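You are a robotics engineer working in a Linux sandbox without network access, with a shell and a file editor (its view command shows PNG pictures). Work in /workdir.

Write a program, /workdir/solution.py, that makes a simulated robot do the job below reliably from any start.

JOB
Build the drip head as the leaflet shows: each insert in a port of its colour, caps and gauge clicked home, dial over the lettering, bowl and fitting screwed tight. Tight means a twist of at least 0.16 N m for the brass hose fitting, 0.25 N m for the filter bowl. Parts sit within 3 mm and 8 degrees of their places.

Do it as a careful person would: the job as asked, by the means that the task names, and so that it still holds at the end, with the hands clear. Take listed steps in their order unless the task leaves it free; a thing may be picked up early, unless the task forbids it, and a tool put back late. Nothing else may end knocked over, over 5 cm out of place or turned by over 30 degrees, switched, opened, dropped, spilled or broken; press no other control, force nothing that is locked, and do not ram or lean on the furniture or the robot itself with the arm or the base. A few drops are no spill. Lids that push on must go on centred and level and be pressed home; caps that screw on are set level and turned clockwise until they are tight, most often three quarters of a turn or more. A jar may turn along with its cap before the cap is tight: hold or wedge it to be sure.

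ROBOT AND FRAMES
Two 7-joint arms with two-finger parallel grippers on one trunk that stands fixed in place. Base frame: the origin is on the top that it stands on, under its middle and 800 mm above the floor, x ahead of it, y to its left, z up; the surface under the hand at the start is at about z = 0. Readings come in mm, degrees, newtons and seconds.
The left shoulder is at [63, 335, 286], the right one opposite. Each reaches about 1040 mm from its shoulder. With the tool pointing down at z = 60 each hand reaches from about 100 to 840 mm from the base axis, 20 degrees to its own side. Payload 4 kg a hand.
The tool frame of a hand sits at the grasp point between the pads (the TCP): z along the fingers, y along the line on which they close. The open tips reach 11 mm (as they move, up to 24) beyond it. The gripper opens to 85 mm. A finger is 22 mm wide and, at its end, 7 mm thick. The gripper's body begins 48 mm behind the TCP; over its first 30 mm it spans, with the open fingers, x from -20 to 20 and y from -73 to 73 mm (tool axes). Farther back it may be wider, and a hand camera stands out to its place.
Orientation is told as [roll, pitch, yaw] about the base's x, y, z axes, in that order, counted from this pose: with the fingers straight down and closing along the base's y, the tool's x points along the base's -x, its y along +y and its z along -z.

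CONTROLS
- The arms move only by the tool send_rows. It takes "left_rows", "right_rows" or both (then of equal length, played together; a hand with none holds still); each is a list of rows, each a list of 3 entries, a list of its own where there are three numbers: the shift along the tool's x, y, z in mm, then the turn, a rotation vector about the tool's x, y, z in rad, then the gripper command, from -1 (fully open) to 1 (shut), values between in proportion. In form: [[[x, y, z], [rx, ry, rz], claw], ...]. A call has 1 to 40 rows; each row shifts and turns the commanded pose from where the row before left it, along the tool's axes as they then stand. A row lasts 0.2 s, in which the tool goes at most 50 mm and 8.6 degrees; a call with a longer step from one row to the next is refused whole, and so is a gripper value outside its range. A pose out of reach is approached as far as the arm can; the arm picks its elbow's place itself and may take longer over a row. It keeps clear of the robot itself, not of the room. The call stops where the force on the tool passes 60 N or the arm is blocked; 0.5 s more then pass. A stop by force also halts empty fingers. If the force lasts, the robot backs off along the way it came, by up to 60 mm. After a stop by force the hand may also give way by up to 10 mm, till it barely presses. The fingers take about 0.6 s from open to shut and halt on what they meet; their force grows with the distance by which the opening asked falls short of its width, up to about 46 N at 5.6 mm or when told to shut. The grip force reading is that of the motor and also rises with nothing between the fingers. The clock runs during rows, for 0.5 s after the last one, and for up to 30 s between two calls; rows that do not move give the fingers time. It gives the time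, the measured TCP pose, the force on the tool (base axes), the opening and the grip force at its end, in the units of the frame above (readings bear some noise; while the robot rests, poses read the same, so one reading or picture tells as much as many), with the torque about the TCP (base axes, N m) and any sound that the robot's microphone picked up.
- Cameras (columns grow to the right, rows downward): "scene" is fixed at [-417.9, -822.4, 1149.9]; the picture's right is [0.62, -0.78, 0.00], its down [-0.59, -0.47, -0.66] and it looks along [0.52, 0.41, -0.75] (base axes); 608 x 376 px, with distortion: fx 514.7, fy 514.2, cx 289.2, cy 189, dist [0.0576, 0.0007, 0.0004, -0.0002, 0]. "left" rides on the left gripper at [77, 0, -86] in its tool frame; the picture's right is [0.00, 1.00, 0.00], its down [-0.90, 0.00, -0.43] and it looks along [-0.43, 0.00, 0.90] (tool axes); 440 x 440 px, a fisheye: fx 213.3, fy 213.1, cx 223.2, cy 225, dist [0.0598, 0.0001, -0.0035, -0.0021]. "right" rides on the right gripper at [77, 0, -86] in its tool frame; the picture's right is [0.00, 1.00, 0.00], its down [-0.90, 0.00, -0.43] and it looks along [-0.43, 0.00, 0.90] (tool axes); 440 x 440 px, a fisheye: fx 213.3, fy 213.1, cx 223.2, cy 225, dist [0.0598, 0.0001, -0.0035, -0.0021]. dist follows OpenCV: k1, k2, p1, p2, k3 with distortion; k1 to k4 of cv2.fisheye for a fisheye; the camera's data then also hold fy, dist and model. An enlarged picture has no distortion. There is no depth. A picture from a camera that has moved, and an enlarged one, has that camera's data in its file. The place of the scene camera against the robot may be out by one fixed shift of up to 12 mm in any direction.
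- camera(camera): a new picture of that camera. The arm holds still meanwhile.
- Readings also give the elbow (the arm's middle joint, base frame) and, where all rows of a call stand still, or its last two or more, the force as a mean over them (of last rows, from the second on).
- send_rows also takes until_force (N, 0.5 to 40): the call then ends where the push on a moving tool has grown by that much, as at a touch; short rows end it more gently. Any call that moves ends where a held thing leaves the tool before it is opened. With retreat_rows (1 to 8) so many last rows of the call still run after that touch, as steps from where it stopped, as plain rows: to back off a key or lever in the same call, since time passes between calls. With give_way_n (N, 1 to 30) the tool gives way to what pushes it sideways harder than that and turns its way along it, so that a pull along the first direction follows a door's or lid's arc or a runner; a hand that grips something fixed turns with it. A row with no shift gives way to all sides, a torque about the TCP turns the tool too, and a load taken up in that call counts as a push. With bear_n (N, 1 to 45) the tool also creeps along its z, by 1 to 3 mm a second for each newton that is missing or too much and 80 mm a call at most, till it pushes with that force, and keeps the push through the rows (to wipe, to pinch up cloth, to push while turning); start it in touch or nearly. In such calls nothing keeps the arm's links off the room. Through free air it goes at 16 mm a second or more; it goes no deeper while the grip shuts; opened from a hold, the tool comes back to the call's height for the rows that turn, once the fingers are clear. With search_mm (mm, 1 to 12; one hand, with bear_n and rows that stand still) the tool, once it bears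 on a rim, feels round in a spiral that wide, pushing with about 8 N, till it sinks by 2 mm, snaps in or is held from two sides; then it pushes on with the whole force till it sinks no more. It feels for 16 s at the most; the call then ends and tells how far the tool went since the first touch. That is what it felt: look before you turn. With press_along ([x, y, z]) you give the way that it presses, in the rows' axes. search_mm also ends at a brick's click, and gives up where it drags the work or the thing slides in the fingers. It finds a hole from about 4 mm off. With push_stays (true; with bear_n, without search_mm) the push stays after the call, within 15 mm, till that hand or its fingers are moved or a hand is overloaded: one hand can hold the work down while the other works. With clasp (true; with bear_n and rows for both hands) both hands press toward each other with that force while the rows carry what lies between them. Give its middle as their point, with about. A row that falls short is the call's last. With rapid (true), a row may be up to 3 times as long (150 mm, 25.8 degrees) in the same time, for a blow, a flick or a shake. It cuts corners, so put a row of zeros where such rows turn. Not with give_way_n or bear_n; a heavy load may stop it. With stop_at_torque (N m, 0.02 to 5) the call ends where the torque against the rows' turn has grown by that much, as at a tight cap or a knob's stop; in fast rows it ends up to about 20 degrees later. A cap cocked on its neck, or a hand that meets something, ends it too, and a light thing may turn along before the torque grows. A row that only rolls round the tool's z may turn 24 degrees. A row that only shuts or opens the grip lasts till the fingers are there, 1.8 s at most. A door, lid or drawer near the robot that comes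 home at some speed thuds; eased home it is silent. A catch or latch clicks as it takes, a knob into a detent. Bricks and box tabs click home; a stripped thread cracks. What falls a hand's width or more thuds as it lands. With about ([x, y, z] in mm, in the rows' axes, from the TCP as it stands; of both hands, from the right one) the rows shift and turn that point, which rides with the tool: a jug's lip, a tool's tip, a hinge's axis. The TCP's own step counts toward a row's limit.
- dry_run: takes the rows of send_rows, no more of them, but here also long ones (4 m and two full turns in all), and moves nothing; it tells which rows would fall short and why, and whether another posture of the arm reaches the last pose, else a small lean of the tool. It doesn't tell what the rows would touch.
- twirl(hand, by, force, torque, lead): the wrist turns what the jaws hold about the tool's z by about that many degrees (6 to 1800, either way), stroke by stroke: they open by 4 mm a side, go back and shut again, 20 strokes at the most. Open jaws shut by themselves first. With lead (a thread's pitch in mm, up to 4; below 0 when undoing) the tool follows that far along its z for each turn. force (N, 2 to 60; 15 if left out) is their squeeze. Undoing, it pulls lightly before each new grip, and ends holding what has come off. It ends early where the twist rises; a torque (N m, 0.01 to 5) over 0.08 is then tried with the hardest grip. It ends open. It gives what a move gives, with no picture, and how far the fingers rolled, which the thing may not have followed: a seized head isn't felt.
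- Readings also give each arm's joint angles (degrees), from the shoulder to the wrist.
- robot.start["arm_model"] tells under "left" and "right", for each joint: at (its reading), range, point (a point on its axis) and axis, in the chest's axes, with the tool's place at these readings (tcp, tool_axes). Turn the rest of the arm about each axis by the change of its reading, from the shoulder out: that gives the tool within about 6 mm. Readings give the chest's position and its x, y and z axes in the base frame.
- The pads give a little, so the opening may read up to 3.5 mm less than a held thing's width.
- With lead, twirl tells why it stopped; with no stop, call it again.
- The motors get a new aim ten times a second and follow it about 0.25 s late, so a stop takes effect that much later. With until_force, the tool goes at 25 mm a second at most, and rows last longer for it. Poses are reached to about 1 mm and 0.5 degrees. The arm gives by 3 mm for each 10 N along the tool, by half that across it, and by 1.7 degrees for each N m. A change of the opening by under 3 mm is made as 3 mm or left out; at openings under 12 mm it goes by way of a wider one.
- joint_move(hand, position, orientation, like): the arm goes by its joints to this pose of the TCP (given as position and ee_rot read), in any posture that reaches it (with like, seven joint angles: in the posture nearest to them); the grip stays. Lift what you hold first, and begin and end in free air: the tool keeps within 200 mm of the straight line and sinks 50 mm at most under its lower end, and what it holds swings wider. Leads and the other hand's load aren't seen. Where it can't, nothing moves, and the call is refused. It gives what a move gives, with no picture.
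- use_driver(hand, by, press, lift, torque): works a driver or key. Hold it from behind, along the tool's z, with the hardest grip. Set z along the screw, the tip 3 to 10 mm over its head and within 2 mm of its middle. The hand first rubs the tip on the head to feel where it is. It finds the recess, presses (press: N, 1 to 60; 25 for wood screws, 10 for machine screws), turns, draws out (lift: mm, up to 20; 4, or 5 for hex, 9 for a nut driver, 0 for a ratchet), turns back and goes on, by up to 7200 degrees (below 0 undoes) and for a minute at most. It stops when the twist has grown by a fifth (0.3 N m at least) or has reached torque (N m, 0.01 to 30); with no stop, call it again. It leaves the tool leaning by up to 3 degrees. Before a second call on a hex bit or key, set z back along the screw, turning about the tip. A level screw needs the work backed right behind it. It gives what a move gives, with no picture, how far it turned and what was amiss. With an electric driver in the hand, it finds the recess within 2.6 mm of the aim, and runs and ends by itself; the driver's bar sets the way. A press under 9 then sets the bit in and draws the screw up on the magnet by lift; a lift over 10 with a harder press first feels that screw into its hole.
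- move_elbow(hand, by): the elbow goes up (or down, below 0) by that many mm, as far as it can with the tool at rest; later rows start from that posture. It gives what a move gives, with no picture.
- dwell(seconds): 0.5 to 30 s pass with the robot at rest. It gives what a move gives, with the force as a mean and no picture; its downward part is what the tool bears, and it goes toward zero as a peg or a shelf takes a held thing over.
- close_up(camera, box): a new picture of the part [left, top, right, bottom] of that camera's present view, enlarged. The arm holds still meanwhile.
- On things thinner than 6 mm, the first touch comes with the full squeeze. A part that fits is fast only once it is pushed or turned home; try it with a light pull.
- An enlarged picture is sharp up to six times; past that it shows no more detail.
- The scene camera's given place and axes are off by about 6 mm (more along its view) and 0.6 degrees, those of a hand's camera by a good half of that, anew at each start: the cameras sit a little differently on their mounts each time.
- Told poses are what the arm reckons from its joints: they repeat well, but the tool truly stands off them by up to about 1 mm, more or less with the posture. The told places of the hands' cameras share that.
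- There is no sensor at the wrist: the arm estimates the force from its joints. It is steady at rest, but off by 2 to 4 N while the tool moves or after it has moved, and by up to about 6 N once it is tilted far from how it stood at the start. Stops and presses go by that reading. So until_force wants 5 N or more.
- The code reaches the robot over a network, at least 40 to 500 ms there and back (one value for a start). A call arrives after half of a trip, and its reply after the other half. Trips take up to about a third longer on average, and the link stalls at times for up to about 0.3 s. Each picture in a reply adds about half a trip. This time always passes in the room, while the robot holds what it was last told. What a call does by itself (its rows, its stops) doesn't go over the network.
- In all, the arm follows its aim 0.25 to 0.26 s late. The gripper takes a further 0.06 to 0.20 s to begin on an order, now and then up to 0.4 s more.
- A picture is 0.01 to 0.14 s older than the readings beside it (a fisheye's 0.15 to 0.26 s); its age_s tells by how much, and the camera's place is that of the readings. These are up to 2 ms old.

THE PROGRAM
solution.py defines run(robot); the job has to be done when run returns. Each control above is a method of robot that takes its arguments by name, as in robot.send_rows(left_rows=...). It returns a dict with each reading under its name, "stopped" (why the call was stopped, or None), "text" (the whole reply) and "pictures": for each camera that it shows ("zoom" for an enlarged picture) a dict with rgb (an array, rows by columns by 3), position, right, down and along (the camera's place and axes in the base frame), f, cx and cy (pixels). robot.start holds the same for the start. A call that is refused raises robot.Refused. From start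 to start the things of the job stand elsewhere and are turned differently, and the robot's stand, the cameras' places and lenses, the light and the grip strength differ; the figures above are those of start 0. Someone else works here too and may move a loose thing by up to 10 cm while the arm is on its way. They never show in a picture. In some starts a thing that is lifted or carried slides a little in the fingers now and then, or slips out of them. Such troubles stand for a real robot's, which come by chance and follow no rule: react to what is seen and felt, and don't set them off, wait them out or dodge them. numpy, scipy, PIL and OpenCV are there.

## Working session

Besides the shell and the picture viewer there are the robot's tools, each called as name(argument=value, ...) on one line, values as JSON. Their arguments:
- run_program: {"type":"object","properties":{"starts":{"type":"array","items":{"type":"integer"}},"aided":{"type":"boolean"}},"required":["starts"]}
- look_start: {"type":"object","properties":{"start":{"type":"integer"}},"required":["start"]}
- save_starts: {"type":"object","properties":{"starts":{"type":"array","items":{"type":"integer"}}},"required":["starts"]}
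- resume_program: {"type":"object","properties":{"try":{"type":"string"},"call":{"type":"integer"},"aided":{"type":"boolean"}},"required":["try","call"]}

Start 0 reads:
clock: 0.0
left_position: [459.9, -5.9, 370.0]
left_ee_rot: [0.0, 0.0, 0.0]
left_force: [0.0, 0.0, 0.0]
left_moment: [0.0, 0.0, 0.0]
left_opening: 85.2
left_grasp_force: 0.0
left_joint angles: [31.8, 30.9, -16.7, 54.6, 8.6, 95.6, 134.6]
left_elbow: [244.8, 221.9, 648.0]
right_position: [453.5, -626.3, 304.8]
right_ee_rot: [0.0, 0.0, 0.0]
right_force: [0.0, 0.0, 0.0]
right_moment: [0.0, 0.0, 0.0]
right_opening: 85.2
right_grasp_force: 0.0
right_joint angles: [-21.8, 26.5, 25.3, 74.3, -11.1, 81.6, -133.6]
right_elbow: [233.9, -405.9, 661.1]
chest position: [0.0, -0.0, 285.9]
chest axes: [[1.0, -0.0002, 0.0], [0.0002, 1.0, 0.0], [0.0, 0.0, 1.0]]
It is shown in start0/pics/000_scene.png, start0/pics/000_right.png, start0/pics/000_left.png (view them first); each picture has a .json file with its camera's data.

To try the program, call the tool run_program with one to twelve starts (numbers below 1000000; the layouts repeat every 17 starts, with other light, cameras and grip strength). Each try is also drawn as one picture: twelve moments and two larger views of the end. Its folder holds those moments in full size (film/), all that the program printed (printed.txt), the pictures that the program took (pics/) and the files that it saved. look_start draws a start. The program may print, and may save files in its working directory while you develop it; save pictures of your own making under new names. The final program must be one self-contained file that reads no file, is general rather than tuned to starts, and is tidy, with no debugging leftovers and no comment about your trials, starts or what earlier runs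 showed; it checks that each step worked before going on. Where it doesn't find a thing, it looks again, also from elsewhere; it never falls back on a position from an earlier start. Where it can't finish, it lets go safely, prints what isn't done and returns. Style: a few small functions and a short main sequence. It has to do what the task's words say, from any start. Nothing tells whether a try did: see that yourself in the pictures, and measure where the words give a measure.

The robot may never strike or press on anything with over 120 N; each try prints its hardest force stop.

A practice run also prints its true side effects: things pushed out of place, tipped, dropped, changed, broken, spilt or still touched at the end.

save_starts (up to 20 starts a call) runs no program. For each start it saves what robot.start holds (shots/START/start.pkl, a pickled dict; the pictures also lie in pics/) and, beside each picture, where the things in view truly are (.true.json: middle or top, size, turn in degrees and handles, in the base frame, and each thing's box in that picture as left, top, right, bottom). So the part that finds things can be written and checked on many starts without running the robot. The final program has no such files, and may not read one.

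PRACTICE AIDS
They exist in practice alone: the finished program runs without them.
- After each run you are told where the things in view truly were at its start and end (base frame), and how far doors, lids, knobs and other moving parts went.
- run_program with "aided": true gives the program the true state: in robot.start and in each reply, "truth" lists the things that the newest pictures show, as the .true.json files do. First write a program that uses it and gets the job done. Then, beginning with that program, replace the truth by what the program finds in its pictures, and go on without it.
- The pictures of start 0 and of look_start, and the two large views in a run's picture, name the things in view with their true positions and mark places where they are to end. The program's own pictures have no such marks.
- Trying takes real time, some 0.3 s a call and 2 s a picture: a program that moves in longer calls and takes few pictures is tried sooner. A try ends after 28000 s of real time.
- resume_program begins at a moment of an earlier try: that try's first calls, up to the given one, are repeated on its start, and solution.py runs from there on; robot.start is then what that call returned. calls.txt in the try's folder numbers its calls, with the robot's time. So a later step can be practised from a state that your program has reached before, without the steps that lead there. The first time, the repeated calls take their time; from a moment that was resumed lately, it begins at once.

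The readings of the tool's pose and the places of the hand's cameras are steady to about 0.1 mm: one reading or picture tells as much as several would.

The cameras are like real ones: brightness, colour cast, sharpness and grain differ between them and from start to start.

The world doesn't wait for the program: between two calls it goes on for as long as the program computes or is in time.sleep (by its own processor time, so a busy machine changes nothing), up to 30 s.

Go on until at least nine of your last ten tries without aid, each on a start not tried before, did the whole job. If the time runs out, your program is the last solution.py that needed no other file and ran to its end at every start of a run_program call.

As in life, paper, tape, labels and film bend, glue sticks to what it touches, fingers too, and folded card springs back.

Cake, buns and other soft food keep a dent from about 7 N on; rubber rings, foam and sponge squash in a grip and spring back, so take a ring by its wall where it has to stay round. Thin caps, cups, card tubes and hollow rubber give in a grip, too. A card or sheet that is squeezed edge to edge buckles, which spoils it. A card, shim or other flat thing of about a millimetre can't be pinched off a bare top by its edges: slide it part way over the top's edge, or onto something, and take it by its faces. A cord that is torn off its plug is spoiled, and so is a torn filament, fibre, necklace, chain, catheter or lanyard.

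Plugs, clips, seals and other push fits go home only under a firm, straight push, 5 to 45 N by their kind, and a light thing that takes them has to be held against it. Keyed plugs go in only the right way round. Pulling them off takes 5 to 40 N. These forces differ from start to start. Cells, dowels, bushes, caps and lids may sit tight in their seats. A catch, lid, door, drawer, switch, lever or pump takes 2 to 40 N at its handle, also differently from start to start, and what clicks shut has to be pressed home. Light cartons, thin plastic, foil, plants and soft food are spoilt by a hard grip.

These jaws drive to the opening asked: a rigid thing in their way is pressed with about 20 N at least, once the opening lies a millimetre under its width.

```bash
cd /workdir; ls -laR . | head -50; cat start0/pics/*.json; nproc; free -g; python3 -c "import cv2, numpy, scipy; print(cv2.__version__, numpy.__version__, scipy.__version__)"; pip list 2>/dev/null
```

```text
.:
total 16
drwxr-xr-x  4 agent agent 4096 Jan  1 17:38 .
drwxr-xr-x 22 root  root  4096 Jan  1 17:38 ..
drwxr-xr-x  2 agent agent 4096 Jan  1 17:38 pics
drwxr-xr-x  3 agent agent 4096 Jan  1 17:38 start0

./pics:
total 8
drwxr-xr-x 2 agent agent 4096 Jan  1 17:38 .
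drwxr-xr-x 4 agent agent 4096 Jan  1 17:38 ..

./start0:
total 12
drwxr-xr-x 3 agent agent 4096 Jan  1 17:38 .
drwxr-xr-x 4 agent agent 4096 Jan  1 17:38 ..
drwxr-xr-x 2 agent agent 4096 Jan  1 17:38 pics

./start0/pics:
total 1020
drwxr-xr-x 2 agent agent   4096 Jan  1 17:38 .
drwxr-xr-x 3 agent agent   4096 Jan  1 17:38 ..
-rw-r--r-- 1 agent agent    268 Jan  1  1970 000_left.json
-rw-r--r-- 1 agent agent 321247 Jan  1  1970 000_left.png
-rw-r--r-- 1 agent agent    266 Jan  1  1970 000_right.json
-rw-r--r-- 1 agent agent 310201 Jan  1  1970 000_right.png
-rw-r--r-- 1 agent agent    274 Jan  1  1970 000_scene.json
-rw-r--r-- 1 agent agent 388226 Jan  1  1970 000_scene.png
{"position": [383.5, -6.3, 456.7], "right": [0.0009, 1.0, 0.0011], "down": [0.9029, -0.0013, 0.4298], "along": [0.4298, 0.0007, -0.9029], "f": 213.3, "cx": 223.2, "cy": 225.0, "fy": 213.1, "dist": [0.0598, 0.0001, -0.0035, -0.0021], "model": "fisheye", "age_s": 0.198}{"position": [376.7, -625.8, 390.5], "right": [0.0009, 1.0, 0.0013], "down": [0.9028, -0.0013, 0.43], "along": [0.43, 0.0007, -0.9028], "f": 213.3, "cx": 223.2, "cy": 225.0, "fy": 213.1, "dist": [0.0598, 0.0001, -0.0035, -0.0021], "model": "fisheye", "age_s": 0.185}{"position": [-417.9, -822.4, 1149.9], "right": [0.624, -0.7814, 0.0], "down": [-0.586, -0.4679, -0.6615], "along": [0.5169, 0.4128, -0.7499], "f": 514.7, "cx": 289.2, "cy": 189.0, "fy": 514.2, "dist": [0.0576, 0.0007, 0.0004, -0.0002, 0], "model": "radial", "age_s": 0.031}2
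               total        used        free      shared  buff/cache   available
Mem:               3           0           3           0           0           3
Swap:              0           0           0
4.12.0 2.3.5 1.16.1
```

View /workdir/start0/pics/000_scene.png

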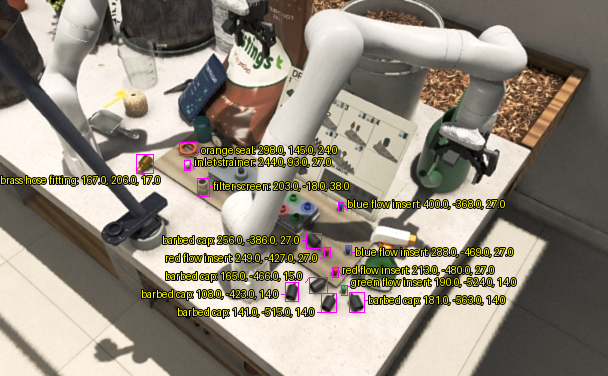

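View /workdir/start0/pics/000_right.png

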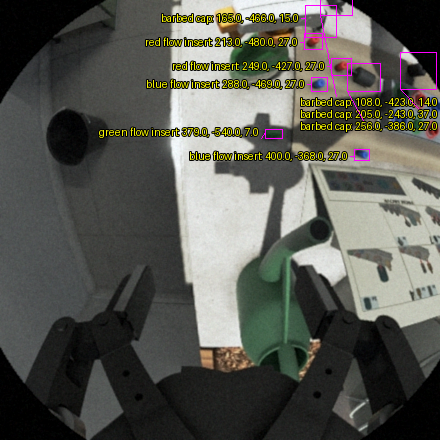

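View /workdir/start0/pics/000_left.png

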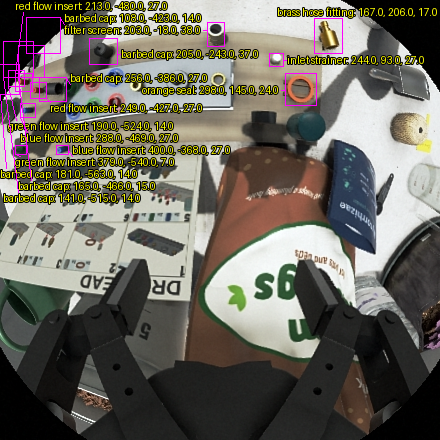

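save_starts(starts=[0,1,2,3,4,5,6,7,8,9,10,11,12,13,14,15,16])

```text
shots/0: start.pkl, pics/000_scene.true.json, pics/000_right.true.json, pics/000_left.true.json
shots/1: start.pkl, pics/000_scene.true.json, pics/000_right.true.json, pics/000_left.true.json
shots/2: start.pkl, pics/000_scene.true.json, pics/000_right.true.json, pics/000_left.true.json
shots/3: start.pkl, pics/000_scene.true.json, pics/000_right.true.json, pics/000_left.true.json
shots/4: start.pkl, pics/000_scene.true.json, pics/000_right.true.json, pics/000_left.true.json
shots/5: start.pkl, pics/000_scene.true.json, pics/000_right.true.json, pics/000_left.true.json
shots/6: start.pkl, pics/000_scene.true.json, pics/000_right.true.json, pics/000_left.true.json
shots/7: start.pkl, pics/000_scene.true.json, pics/000_right.true.json, pics/000_left.true.json
shots/8: start.pkl, pics/000_scene.true.json, pics/000_right.true.json, pics/000_left.true.json
shots/9: start.pkl, pics/000_scene.true.json, pics/000_right.true.json, pics/000_left.true.json
shots/10: start.pkl, pics/000_scene.true.json, pics/000_right.true.json, pics/000_left.true.json
shots/11: start.pkl, pics/000_scene.true.json, pics/000_right.true.json, pics/000_left.true.json
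shots/12: start.pkl, pics/000_scene.true.json, pics/000_right.true.json, pics/000_left.true.json
shots/13: start.pkl, pics/000_scene.true.json, pics/000_right.true.json, pics/000_left.true.json
shots/14: start.pkl, pics/000_scene.true.json, pics/000_right.true.json, pics/000_left.true.json
shots/15: start.pkl, pics/000_scene.true.json, pics/000_right.true.json, pics/000_left.true.json
shots/16: start.pkl, pics/000_scene.true.json, pics/000_right.true.json, pics/000_left.true.json
```

```bash
cd /workdir; ls shots/0 shots/0/pics; cat shots/0/pics/000_scene.true.json; echo; python3 -c "
import pickle
d=pickle.load(open('shots/0/start.pkl','rb'))
for k,v in d.items():
    if k=='pictures':
        for c,p in v.items(): print(c,{a:(b if a!='rgb' else b.shape) for a,b in p.items()})
    else: print(k,':',v)
"
```

```text
shots/0:
pics
start.pkl

shots/0/pics:
000_left.json
000_left.png
000_left.true.json
000_right.json
000_right.png
000_right.true.json
000_scene.json
000_scene.png
000_scene.true.json
{"time_s": 0.0, "things": [{"name": "red flow insert", "centre": [249.0, -427.0, 27.0], "size": [14.0, 14.0, 28.0], "yaw": -33.0, "tilt": 0, "foot_top_z": [13.0, 41.0], "box": [324, 247, 330, 257]}, {"name": "green flow insert", "centre": [190.0, -524.0, 14.0], "size": [14.0, 14.0, 28.0], "yaw": -43.0, "tilt": 0, "foot_top_z": [0.0, 28.0], "box": [341, 285, 347, 295]}, {"name": "blue flow insert", "centre": [400.0, -368.0, 27.0], "size": [14.0, 14.0, 28.0], "yaw": 155.0, "tilt": 0, "foot_top_z": [13.0, 41.0], "box": [338, 202, 343, 211]}, {"name": "blue flow insert", "centre": [288.0, -469.0, 27.0], "size": [14.0, 14.0, 28.0], "yaw": -151.0, "tilt": 0, "foot_top_z": [13.0, 41.0], "box": [345, 245, 351, 255]}, {"name": "red flow insert", "centre": [213.0, -480.0, 27.0], "size":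 [14.0, 14.0, 28.0], "yaw": 80.0, "tilt": 0, "foot_top_z": [13.0, 41.0], "box": [332, 267, 338, 277]}, {"name": "green flow insert", "centre": [379.0, -540.0, 7.0], "size": [14.0, 14.0, 28.0], "yaw": -179.0, "tilt": 90, "foot_top_z": [-3.0, 17.0]}, {"name": "inlet strainer", "centre": [244.0, 93.0, 27.0], "size": [16.0, 16.0, 28.0], "yaw": -161.0, "tilt": 0, "foot_top_z": [13.0, 41.0], "box": [184, 160, 190, 170]}, {"name": "orange seal", "centre": [298.0, 145.0, 24.0], "size": [54.0, 54.0, 6.0], "yaw": -90.0, "tilt": 0, "foot_top_z": [21.0, 27.0], "box": [179, 142, 197, 155]}, {"name": "filter screen", "centre": [203.0, -18.0, 38.0], "size": [27.0, 27.0, 50.0], "yaw": -13.0, "tilt": 0, "foot_top_z": [13.0, 63.0], "box": [197, 178, 209, 196]}, {"name": "barbed cap", "centre": [108.0, -423.0, 14.0], "size": [28.0, 28.0, 47.0], "yaw": 23.0, "tilt": 90, "foot_top_z": [0.0, 28.0], "box": [285, 282, 298, 301]}, {"name": "barbed cap", "centre": [205.0, -243.0, 37.0], "size": [28.0, 28.0, 47.0], "yaw": -90.0, "tilt": 0, "foot_top_z": [13.0, 60.0]}, {"name": "barbed cap", "centre": [256.0, -386.0, 27.0], "size": [28.0, 28.0, 47.0], "yaw": -13.0, "tilt": 90, "foot_top_z": [11.0, 43.0], "box": [306, 233, 321, 248]}, {"name": "barbed cap", "centre": [181.0, -563.0, 14.0], "size": [28.0, 28.0, 47.0], "yaw": 58.0, "tilt": 90, "foot_top_z": [0.0, 28.0], "box": [349, 292, 364, 312]}, {"name": "barbed cap", "centre": [165.0, -466.0, 15.0], "size": [28.0, 28.0, 47.0], "yaw": -102.0, "tilt": 87, "foot_top_z": [-5.0, 35.0], "box": [309, 277, 327, 293]}, {"name": "barbed cap", "centre": [141.0, -515.0, 14.0], "size": [28.0, 28.0, 47.0], "yaw": 8.0, "tilt": 90, "foot_top_z": [0.0, 28.0], "box": [321, 293, 336, 312]}, {"name": "brass hose fitting", "centre": [167.0, 206.0, 17.0], "size": [34.0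, 34.0, 58.0], "yaw": -72.0, "tilt": 90, "foot_top_z": [-1.0, 35.0], "box": [136, 154, 153, 173]}]}
stopped : None
text : clock: 0.0
left_position: [459.9, -5.9, 370.0]
left_ee_rot: [0.0, 0.0, 0.0]
left_force: [0.0, 0.0, 0.0]
left_moment: [0.0, 0.0, 0.0]
left_opening: 85.2
left_grasp_force: 0.0
left_joint angles: [31.8, 30.9, -16.7, 54.6, 8.6, 95.6, 134.6]
left_elbow: [244.8, 221.9, 648.0]
right_position: [453.5, -626.3, 304.8]
right_ee_rot: [0.0, 0.0, 0.0]
right_force: [0.0, 0.0, 0.0]
right_moment: [0.0, 0.0, 0.0]
right_opening: 85.2
right_grasp_force: 0.0
right_joint angles: [-21.8, 26.5, 25.3, 74.3, -11.1, 81.6, -133.6]
right_elbow: [233.9, -405.9, 661.1]
chest position: [0.0, -0.0, 285.9]
chest axes: [[1.0, -0.0002, 0.0], [0.0002, 1.0, 0.0], [0.0, 0.0, 1.0]]
clock : 0.0
left_position : [459.9, -5.9, 370.0]
left_ee_rot : [0.0, 0.0, 0.0]
left_force : [0.0, 0.0, 0.0]
left_moment : [0.0, 0.0, 0.0]
left_opening : 85.2
left_grasp_force : 0.0
left_joint angles : [31.8, 30.9, -16.7, 54.6, 8.6, 95.6, 134.6]
left_elbow : [244.8, 221.9, 648.0]
right_position : [453.5, -626.3, 304.8]
right_ee_rot : [0.0, 0.0, 0.0]
right_force : [0.0, 0.0, 0.0]
right_moment : [0.0, 0.0, 0.0]
right_opening : 85.2
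right_grasp_force : 0.0
right_joint angles : [-21.8, 26.5, 25.3, 74.3, -11.1, 81.6, -133.6]
right_elbow : [233.9, -405.9, 661.1]
chest position : [0.0, -0.0, 285.9]
chest axes : [[1.0, -0.0002, 0.0], [0.0002, 1.0, 0.0], [0.0, 0.0, 1.0]]
scene {'position': array([-417.9, -822.4, 1149.9]), 'right': array([ 0.624 , -0.7814,  0.    ]), 'down': array([-0.586 , -0.4679, -0.6615]), 'along': array([ 0.5169,  0.4128, -0.7499]), 'f': 514.7, 'cx': 289.2, 'cy': 189.0, 'fy': 514.2, 'dist': array([ 0.0576,  0.0007,  0.0004, -0.0002,  0.    ]), 'model': 'radial', 'age_s': 0.031, 'rgb': (376, 608, 3)}
right {'position': array([ 376.7, -625.8,  390.5]), 'right': array([9.0e-04, 1.0e+00, 1.3e-03]), 'down': array([ 0.9028, -0.0013,  0.43  ]), 'along': array([ 4.300e-01,  7.000e-04, -9.028e-01]), 'f': 213.3, 'cx': 223.2, 'cy': 225.0, 'fy': 213.1, 'dist': array([ 0.0598,  0.0001, -0.0035, -0.0021]), 'model': 'fisheye', 'age_s': 0.185, 'rgb': (440, 440, 3)}
left {'position': array([383.5,  -6.3, 456.7]), 'right': array([9.0e-04, 1.0e+00, 1.1e-03]), 'down': array([ 0.9029, -0.0013,  0.4298]), 'along': array([ 4.298e-01,  7.000e-04, -9.029e-01]), 'f': 213.3, 'cx': 223.2, 'cy': 225.0, 'fy': 213.1, 'dist': array([ 0.0598,  0.0001, -0.0035, -0.0021]), 'model': 'fisheye', 'age_s': 0.198, 'rgb': (440, 440, 3)}
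arm_model : {'left': {'at': [31.8, 30.88, -16.75, 54.56, 8.56, 95.56, 134.55], 'range': [[-175.0, 175.0], [-126.0, 126.0], [-175.0, 175.0], [2.0, 145.0], [-175.0, 175.0], [-117.0, 117.0], [-175.0, 175.0]], 'point': [[60.0, 330.0, -128.3], [62.8, 334.6, 0.0], [158.0, 283.1, 180.6], [245.2, 221.8, 362.1], [386.1, 69.6, 383.3], [460.0, -5.6, 393.6], [459.9, -5.7, 226.1]], 'axis': [[0.0, 0.0, -1.0], [0.527, 0.8499, 0.0], [0.4362, -0.2705, 0.8583], [0.7148, 0.6835, -0.1479], [0.6982, -0.7092, 0.0972], [0.7126, 0.7016, 0.0002], [0.0003, -0.0001, -1.0]], 'slides': [False, False, False, False, False, False, False], 'tcp': [460.0, -5.8, 84.1], 'tool_axes': [[-1.0, 0.0, -0.0003], [0.0, 1.0, -0.0001], [0.0003, -0.0001, -1.0]]}, 'right': {'at': [-21.78, 26.46, 25.29, 74.33, -11.1, 81.6, -133.65], 'range': [[-175.0, 175.0], [-126.0, 126.0], [-175.0, 175.0], [2.0, 145.0], [-175.0, 175.0], [-117.0, 117.0], [-175.0, 175.0]], 'point': [[60.0, -330.0, -128.3], [58.0, -335.0, 0.0], [142.7, -375.7, 188.4], [234.1, -406.0, 375.5], [380.9, -550.8, 343.9], [453.3, -626.5, 328.4], [453.5, -626.3, 161.0]], 'axis': [[0.0, 0.0, 1.0], [0.3711, 0.9286, 0.0], [-0.4137, 0.1653, -0.8953], [0.6906, 0.6977, -0.1903], [-0.6829, 0.7158, 0.146], [0.7235, 0.6903, 0.0001], [-0.0002, 0.0, 1.0]], 'slides': [False, False, False, False, False, False, False], 'tcp': [453.5, -626.3, 18.9], 'tool_axes': [[-1.0, -0.0001, -0.0002], [-0.0001, 1.0, 0.0], [0.0002, 0.0, -1.0]]}}
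```

```bash
cd /workdir; mkdir -p v; cat > montage.py <<'E'
import sys, cv2, numpy as np
def montage(files, out, cols=3, scale=1.0, label=True):
    ims=[]
    for f in files:
        im=cv2.imread(f) if isinstance(f,str) else f
        im=cv2.resize(im,None,fx=scale,fy=scale,interpolation=cv2.INTER_CUBIC if scale>1 else cv2.INTER_AREA)
        if label and isinstance(f,str): cv2.putText(im,'/'.join(f.split('/')[-3:]),(3,12),0,0.4,(0,255,255),1)
        ims.append(im)
    h=max(i.shape[0] for i in ims); w=max(i.shape[1] for i in ims)
    rows=(len(ims)+cols-1)//cols
    M=np.zeros((rows*h,cols*w,3),np.uint8)
    for k,i in enumerate(ims):
        M[k//cols*h:k//cols*h+i.shape[0],k%cols*w:k%cols*w+i.shape[1]]=i
    cv2.imwrite(out,M)
if __name__=='__main__':
    montage(sys.argv[4:],sys.argv[1],int(sys.argv[2]),float(sys.argv[3]))
E
python3 montage.py v/a.png 3 1 shots/{0,1,2,3,4,5,6,7,8}/pics/000_scene.png; python3 montage.py v/b.png 3 1 shots/{9,10,11,12,13,14,15,16}/pics/000_scene.png
python3 - <<'E'
import json
for s in range(17):
    seen={}
    for c in ['scene','left','right']:
        for t in json.load(open(f'/workdir/shots/{s}/pics/000_{c}.true.json'))['things']:
            seen[(t['name'],tuple(t['centre']))]=t
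    if s<3:
        print(s)
        for k,t in sorted(seen.items()): print('  ',{a:b for a,b in t.items() if a!='box'})
    else: print(s,len(seen),sorted(set(k[0] for k in seen)))
E
```

```text
0
   {'name': 'barbed cap', 'centre': [108.0, -423.0, 14.0], 'size': [28.0, 28.0, 47.0], 'yaw': 23.0, 'tilt': 90, 'foot_top_z': [0.0, 28.0]}
   {'name': 'barbed cap', 'centre': [141.0, -515.0, 14.0], 'size': [28.0, 28.0, 47.0], 'yaw': 8.0, 'tilt': 90, 'foot_top_z': [0.0, 28.0]}
   {'name': 'barbed cap', 'centre': [165.0, -466.0, 15.0], 'size': [28.0, 28.0, 47.0], 'yaw': -102.0, 'tilt': 87, 'foot_top_z': [-5.0, 35.0]}
   {'name': 'barbed cap', 'centre': [181.0, -563.0, 14.0], 'size': [28.0, 28.0, 47.0], 'yaw': 58.0, 'tilt': 90, 'foot_top_z': [0.0, 28.0]}
   {'name': 'barbed cap', 'centre': [205.0, -243.0, 37.0], 'size': [28.0, 28.0, 47.0], 'yaw': -90.0, 'tilt': 0, 'foot_top_z': [13.0, 60.0]}
   {'name': 'barbed cap', 'centre': [256.0, -386.0, 27.0], 'size': [28.0, 28.0, 47.0], 'yaw': -13.0, 'tilt': 90, 'foot_top_z': [11.0, 43.0]}
   {'name': 'blue flow insert', 'centre': [288.0, -469.0, 27.0], 'size': [14.0, 14.0, 28.0], 'yaw': -151.0, 'tilt': 0, 'foot_top_z': [13.0, 41.0]}
   {'name': 'blue flow insert', 'centre': [400.0, -368.0, 27.0], 'size': [14.0, 14.0, 28.0], 'yaw': 155.0, 'tilt': 0, 'foot_top_z': [13.0, 41.0]}
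   {'name': 'brass hose fitting', 'centre': [167.0, 206.0, 17.0], 'size': [34.0, 34.0, 58.0], 'yaw': -72.0, 'tilt': 90, 'foot_top_z': [-1.0, 35.0]}
   {'name': 'filter screen', 'centre': [203.0, -18.0, 38.0], 'size': [27.0, 27.0, 50.0], 'yaw': -13.0, 'tilt': 0, 'foot_top_z': [13.0, 63.0]}
   {'name': 'green flow insert', 'centre': [190.0, -524.0, 14.0], 'size': [14.0, 14.0, 28.0], 'yaw': -43.0, 'tilt': 0, 'foot_top_z': [0.0, 28.0]}
   {'name': 'green flow insert', 'centre': [379.0, -540.0, 7.0], 'size': [14.0, 14.0, 28.0], 'yaw': -179.0, 'tilt': 90, 'foot_top_z': [-3.0, 17.0]}
   {'name': 'inlet strainer', 'centre': [244.0, 93.0, 27.0], 'size': [16.0, 16.0, 28.0], 'yaw': -161.0, 'tilt': 0, 'foot_top_z': [13.0, 41.0]}
   {'name': 'orange seal', 'centre': [298.0, 145.0, 24.0], 'size': [54.0, 54.0, 6.0], 'yaw': -90.0, 'tilt': 0, 'foot_top_z': [21.0, 27.0]}
   {'name': 'red flow insert', 'centre': [213.0, -480.0, 27.0], 'size': [14.0, 14.0, 28.0], 'yaw': 80.0, 'tilt': 0, 'foot_top_z': [13.0, 41.0]}
   {'name': 'red flow insert', 'centre': [249.0, -427.0, 27.0], 'size': [14.0, 14.0, 28.0], 'yaw': -33.0, 'tilt': 0, 'foot_top_z': [13.0, 41.0]}
1
   {'name': 'barbed cap', 'centre': [129.0, 146.0, 14.0], 'size': [28.0, 28.0, 47.0], 'yaw': 30.0, 'tilt': 90, 'foot_top_z': [0.0, 28.0]}
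   {'name': 'barbed cap', 'centre': [150.0, -414.0, 14.0], 'size': [28.0, 28.0, 47.0], 'yaw': -37.0, 'tilt': 90, 'foot_top_z': [0.0, 28.0]}
   {'name': 'barbed cap', 'centre': [210.0, -360.0, 27.0], 'size': [28.0, 28.0, 47.0], 'yaw': 43.0, 'tilt': 90, 'foot_top_z': [13.0, 41.0]}
   {'name': 'barbed cap', 'centre': [241.0, 264.0, 27.0], 'size': [28.0, 28.0, 47.0], 'yaw': 17.0, 'tilt': 90, 'foot_top_z': [13.0, 41.0]}
   {'name': 'barbed cap', 'centre': [286.0, -323.0, 27.0], 'size': [28.0, 28.0, 47.0], 'yaw': 86.0, 'tilt': 90, 'foot_top_z': [13.0, 41.0]}
   {'name': 'barbed cap', 'centre': [341.0, -339.0, 27.0], 'size': [28.0, 28.0, 47.0], 'yaw': 99.0, 'tilt': 90, 'foot_top_z': [13.0, 41.0]}
   {'name': 'blue flow insert', 'centre': [339.0, -283.0, 27.0], 'size': [14.0, 14.0, 28.0], 'yaw': 105.0, 'tilt': 0, 'foot_top_z': [13.0, 41.0]}
   {'name': 'blue flow insert', 'centre': [384.0, -243.0, 27.0], 'size': [14.0, 14.0, 28.0], 'yaw': -1.0, 'tilt': 0, 'foot_top_z': [13.0, 41.0]}
   {'name': 'brass hose fitting', 'centre': [214.0, 332.0, 17.0], 'size': [34.0, 34.0, 58.0], 'yaw': 10.0, 'tilt': 90, 'foot_top_z': [-6.0, 40.0]}
   {'name': 'filter screen', 'centre': [240.0, 193.0, 38.0], 'size': [27.0, 27.0, 50.0], 'yaw': 25.0, 'tilt': 0, 'foot_top_z': [13.0, 63.0]}
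   {'name': 'green flow insert', 'centre': [169.0, -462.0, 14.0], 'size': [14.0, 14.0, 28.0], 'yaw': 89.0, 'tilt': 0, 'foot_top_z': [0.0, 28.0]}
   {'name': 'green flow insert', 'centre': [393.0, -449.0, 14.0], 'size': [14.0, 14.0, 28.0], 'yaw': 45.0, 'tilt': 0, 'foot_top_z': [0.0, 28.0]}
   {'name': 'inlet strainer', 'centre': [194.0, 198.0, 27.0], 'size': [16.0, 16.0, 28.0], 'yaw': 96.0, 'tilt': 0, 'foot_top_z': [13.0, 41.0]}
   {'name': 'orange seal', 'centre': [298.0, 245.0, 24.0], 'size': [54.0, 54.0, 6.0], 'yaw': -90.0, 'tilt': 0, 'foot_top_z': [21.0, 27.0]}
   {'name': 'red flow insert', 'centre': [162.0, -356.0, 14.0], 'size': [14.0, 14.0, 28.0], 'yaw': 18.0, 'tilt': 0, 'foot_top_z': [0.0, 28.0]}
   {'name': 'red flow insert', 'centre': [381.0, -336.0, 27.0], 'size': [14.0, 14.0, 28.0], 'yaw': -70.0, 'tilt': 0, 'foot_top_z': [13.0, 41.0]}
2
   {'name': 'barbed cap', 'centre': [115.0, -660.0, 14.0], 'size': [28.0, 28.0, 47.0], 'yaw': -84.0, 'tilt': 90, 'foot_top_z': [0.0, 28.0]}
   {'name': 'barbed cap', 'centre': [152.0, -708.0, 14.0], 'size': [28.0, 28.0, 47.0], 'yaw': 12.0, 'tilt': 90, 'foot_top_z': [0.0, 28.0]}
   {'name': 'barbed cap', 'centre': [188.0, -755.0, 14.0], 'size': [28.0, 28.0, 47.0], 'yaw': 107.0, 'tilt': 90, 'foot_top_z': [0.0, 28.0]}
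   {'name': 'barbed cap', 'centre': [223.0, -331.0, 27.0], 'size': [28.0, 28.0, 47.0], 'yaw': -9.0, 'tilt': 90, 'foot_top_z': [8.0, 46.0]}
   {'name': 'barbed cap', 'centre': [234.0, -576.0, 27.0], 'size': [28.0, 28.0, 47.0], 'yaw': 29.0, 'tilt': 90, 'foot_top_z': [9.0, 45.0]}
   {'name': 'barbed cap', 'centre': [278.0, -634.0, 27.0], 'size': [28.0, 28.0, 47.0], 'yaw': 32.0, 'tilt': 90, 'foot_top_z': [11.0, 43.0]}
   {'name': 'blue flow insert', 'centre': [176.0, -671.0, 14.0], 'size': [14.0, 14.0, 28.0], 'yaw': -89.0, 'tilt': 0, 'foot_top_z': [0.0, 28.0]}
   {'name': 'blue flow insert', 'centre': [210.0, -674.0, 27.0], 'size': [14.0, 14.0, 28.0], 'yaw': -128.0, 'tilt': 0, 'foot_top_z': [13.0, 41.0]}
   {'name': 'brass hose fitting', 'centre': [205.0, -20.0, 30.0], 'size': [34.0, 34.0, 58.0], 'yaw': 51.0, 'tilt': 88, 'foot_top_z': [8.0, 52.0]}
   {'name': 'filter screen', 'centre': [217.0, -237.0, 38.0], 'size': [27.0, 27.0, 50.0], 'yaw': 4.0, 'tilt': 0, 'foot_top_z': [13.0, 63.0]}
   {'name': 'green flow insert', 'centre': [271.0, -565.0, 27.0], 'size': [14.0, 14.0, 28.0], 'yaw': 117.0, 'tilt': 0, 'foot_top_z': [13.0, 41.0]}
   {'name': 'green flow insert', 'centre': [395.0, -608.0, 27.0], 'size': [14.0, 14.0, 28.0], 'yaw': 40.0, 'tilt': 0, 'foot_top_z': [13.0, 41.0]}
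   {'name': 'inlet strainer', 'centre': [257.0, 43.0, 14.0], 'size': [16.0, 16.0, 28.0], 'yaw': 179.0, 'tilt': 0, 'foot_top_z': [0.0, 28.0]}
   {'name': 'orange seal', 'centre': [298.0, -55.0, 24.0], 'size': [54.0, 54.0, 6.0], 'yaw': -90.0, 'tilt': 0, 'foot_top_z': [21.0, 27.0]}
   {'name': 'red flow insert', 'centre': [321.0, -566.0, 27.0], 'size': [14.0, 14.0, 28.0], 'yaw': -88.0, 'tilt': 0, 'foot_top_z': [13.0, 41.0]}
   {'name': 'red flow insert', 'centre': [356.0, -737.0, 14.0], 'size': [14.0, 14.0, 28.0], 'yaw': -43.0, 'tilt': 0, 'foot_top_z': [0.0, 28.0]}
3 16 ['barbed cap', 'blue flow insert', 'brass hose fitting', 'filter screen', 'green flow insert', 'inlet strainer', 'orange seal', 'red flow insert']
4 16 ['barbed cap', 'blue flow insert', 'brass hose fitting', 'filter screen', 'green flow insert', 'inlet strainer', 'orange seal', 'red flow insert']
5 16 ['barbed cap', 'blue flow insert', 'brass hose fitting', 'filter screen', 'green flow insert', 'inlet strainer', 'orange seal', 'red flow insert']
6 16 ['barbed cap', 'blue flow insert', 'brass hose fitting', 'filter screen', 'green flow insert', 'inlet strainer', 'orange seal', 'red flow insert']
7 16 ['barbed cap', 'blue flow insert', 'brass hose fitting', 'filter screen', 'green flow insert', 'inlet strainer', 'orange seal', 'red flow insert']
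8 16 ['barbed cap', 'blue flow insert', 'brass hose fitting', 'filter screen', 'green flow insert', 'inlet strainer', 'orange seal', 'red flow insert']
9 16 ['barbed cap', 'blue flow insert', 'brass hose fitting', 'filter screen', 'green flow insert', 'inlet strainer', 'orange seal', 'red flow insert']
10 16 ['barbed cap', 'blue flow insert', 'brass hose fitting', 'filter screen', 'green flow insert', 'inlet strainer', 'orange seal', 'red flow insert']
11 16 ['barbed cap', 'blue flow insert', 'brass hose fitting', 'filter screen', 'green flow insert', 'inlet strainer', 'orange seal', 'red flow insert']
12 16 ['barbed cap', 'blue flow insert', 'brass hose fitting', 'filter screen', 'green flow insert', 'inlet strainer', 'orange seal', 'red flow insert']
13 16 ['barbed cap', 'blue flow insert', 'brass hose fitting', 'filter screen', 'green flow insert', 'inlet strainer', 'orange seal', 'red flow insert']
14 16 ['barbed cap', 'blue flow insert', 'brass hose fitting', 'filter screen', 'green flow insert', 'inlet strainer', 'orange seal', 'red flow insert']
15 16 ['barbed cap', 'blue flow insert', 'brass hose fitting', 'filter screen', 'green flow insert', 'inlet strainer', 'orange seal', 'red flow insert']
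16 16 ['barbed cap', 'blue flow insert', 'brass hose fitting', 'filter bowl', 'filter screen', 'green flow insert', 'inlet strainer', 'orange seal', 'red flow insert']
```

View /workdir/v/a.png

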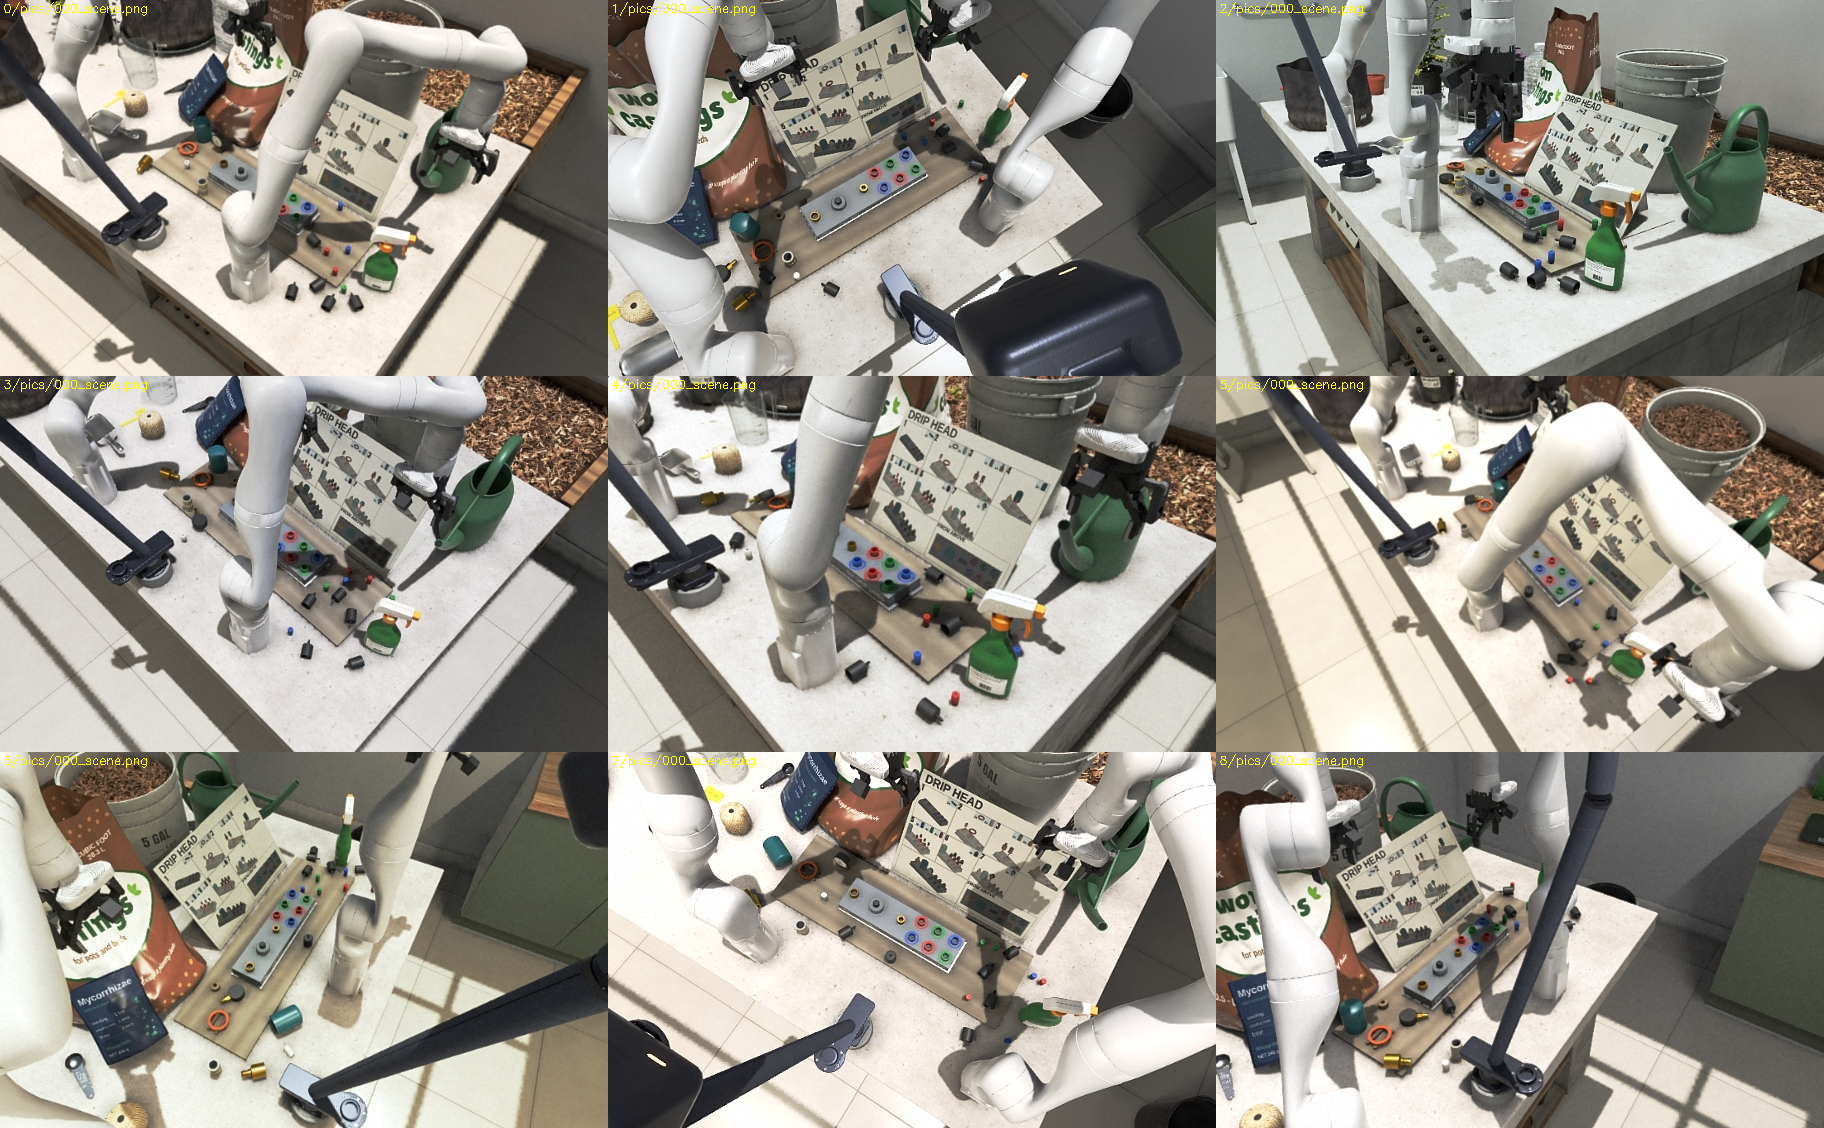

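View /workdir/v/b.png

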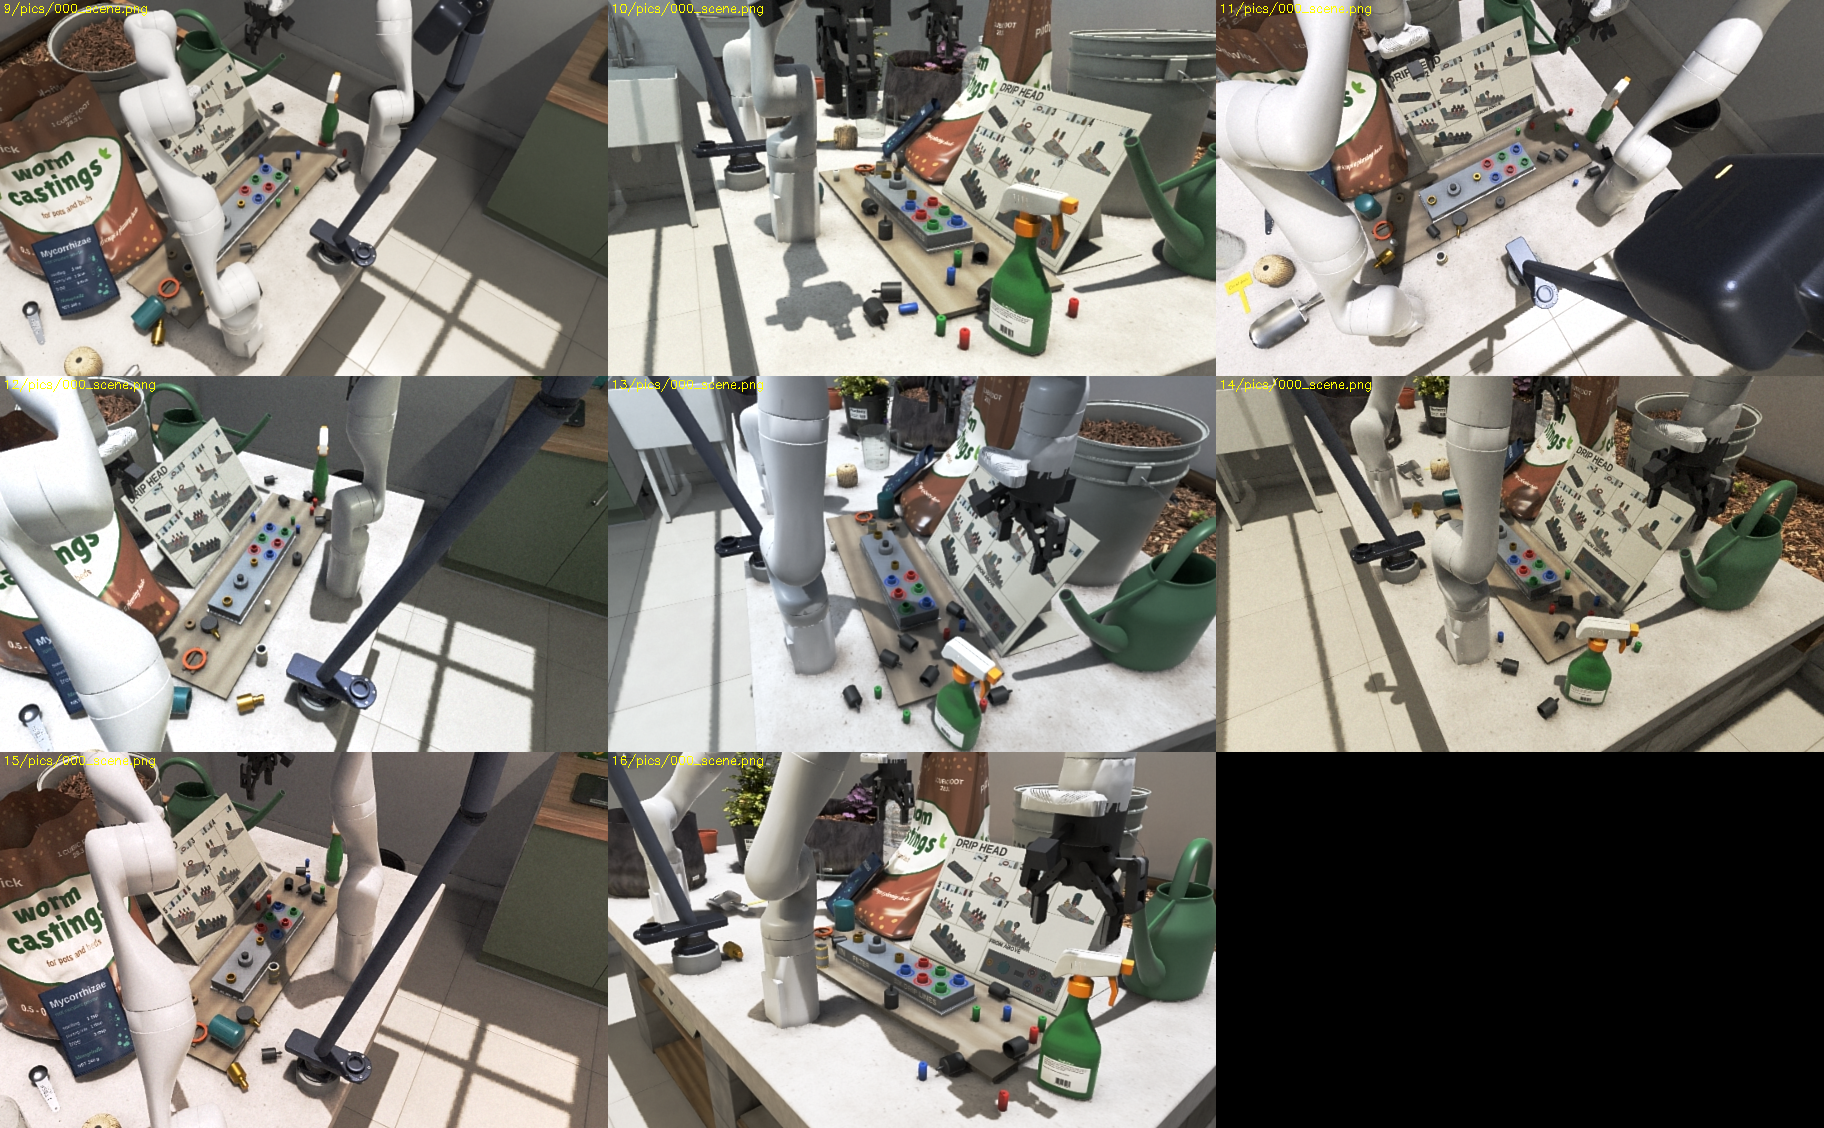

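look_start(start=7)

```text
clock: 0.0
left_position: [429.4, 164.9, 345.3]
left_ee_rot: [0.0, 0.0, 0.0]
left_force: [0.0, 0.0, 0.0]
left_moment: [0.0, 0.0, 0.0]
left_opening: 85.3
left_grasp_force: 0.0
left_joint angles: [-4.1, 16.3, -38.0, 83.8, 10.0, 83.2, 146.0]
left_elbow: [174.1, 345.2, 691.1]
right_position: [497.4, -219.4, 305.0]
right_ee_rot: [0.0, -0.1, -0.1]
right_force: [0.0, 0.0, 0.0]
right_moment: [0.0, 0.0, 0.0]
right_opening: 85.3
right_grasp_force: 0.1
right_joint angles: [-22.7, 32.3, -62.9, 80.9, 28.6, 83.9, 140.5]
right_elbow: [258.8, -423.0, 644.9]
chest position: [-0.0, -0.1, 285.8]
chest axes: [[1.0, -0.0002, 0.0], [0.0002, 1.0, 0.0], [0.0, 0.0, 1.0]]
pictures: runs/002_start7/pics/000_scene.png, runs/002_start7/pics/000_right.png, runs/002_start7/pics/000_left.png
```

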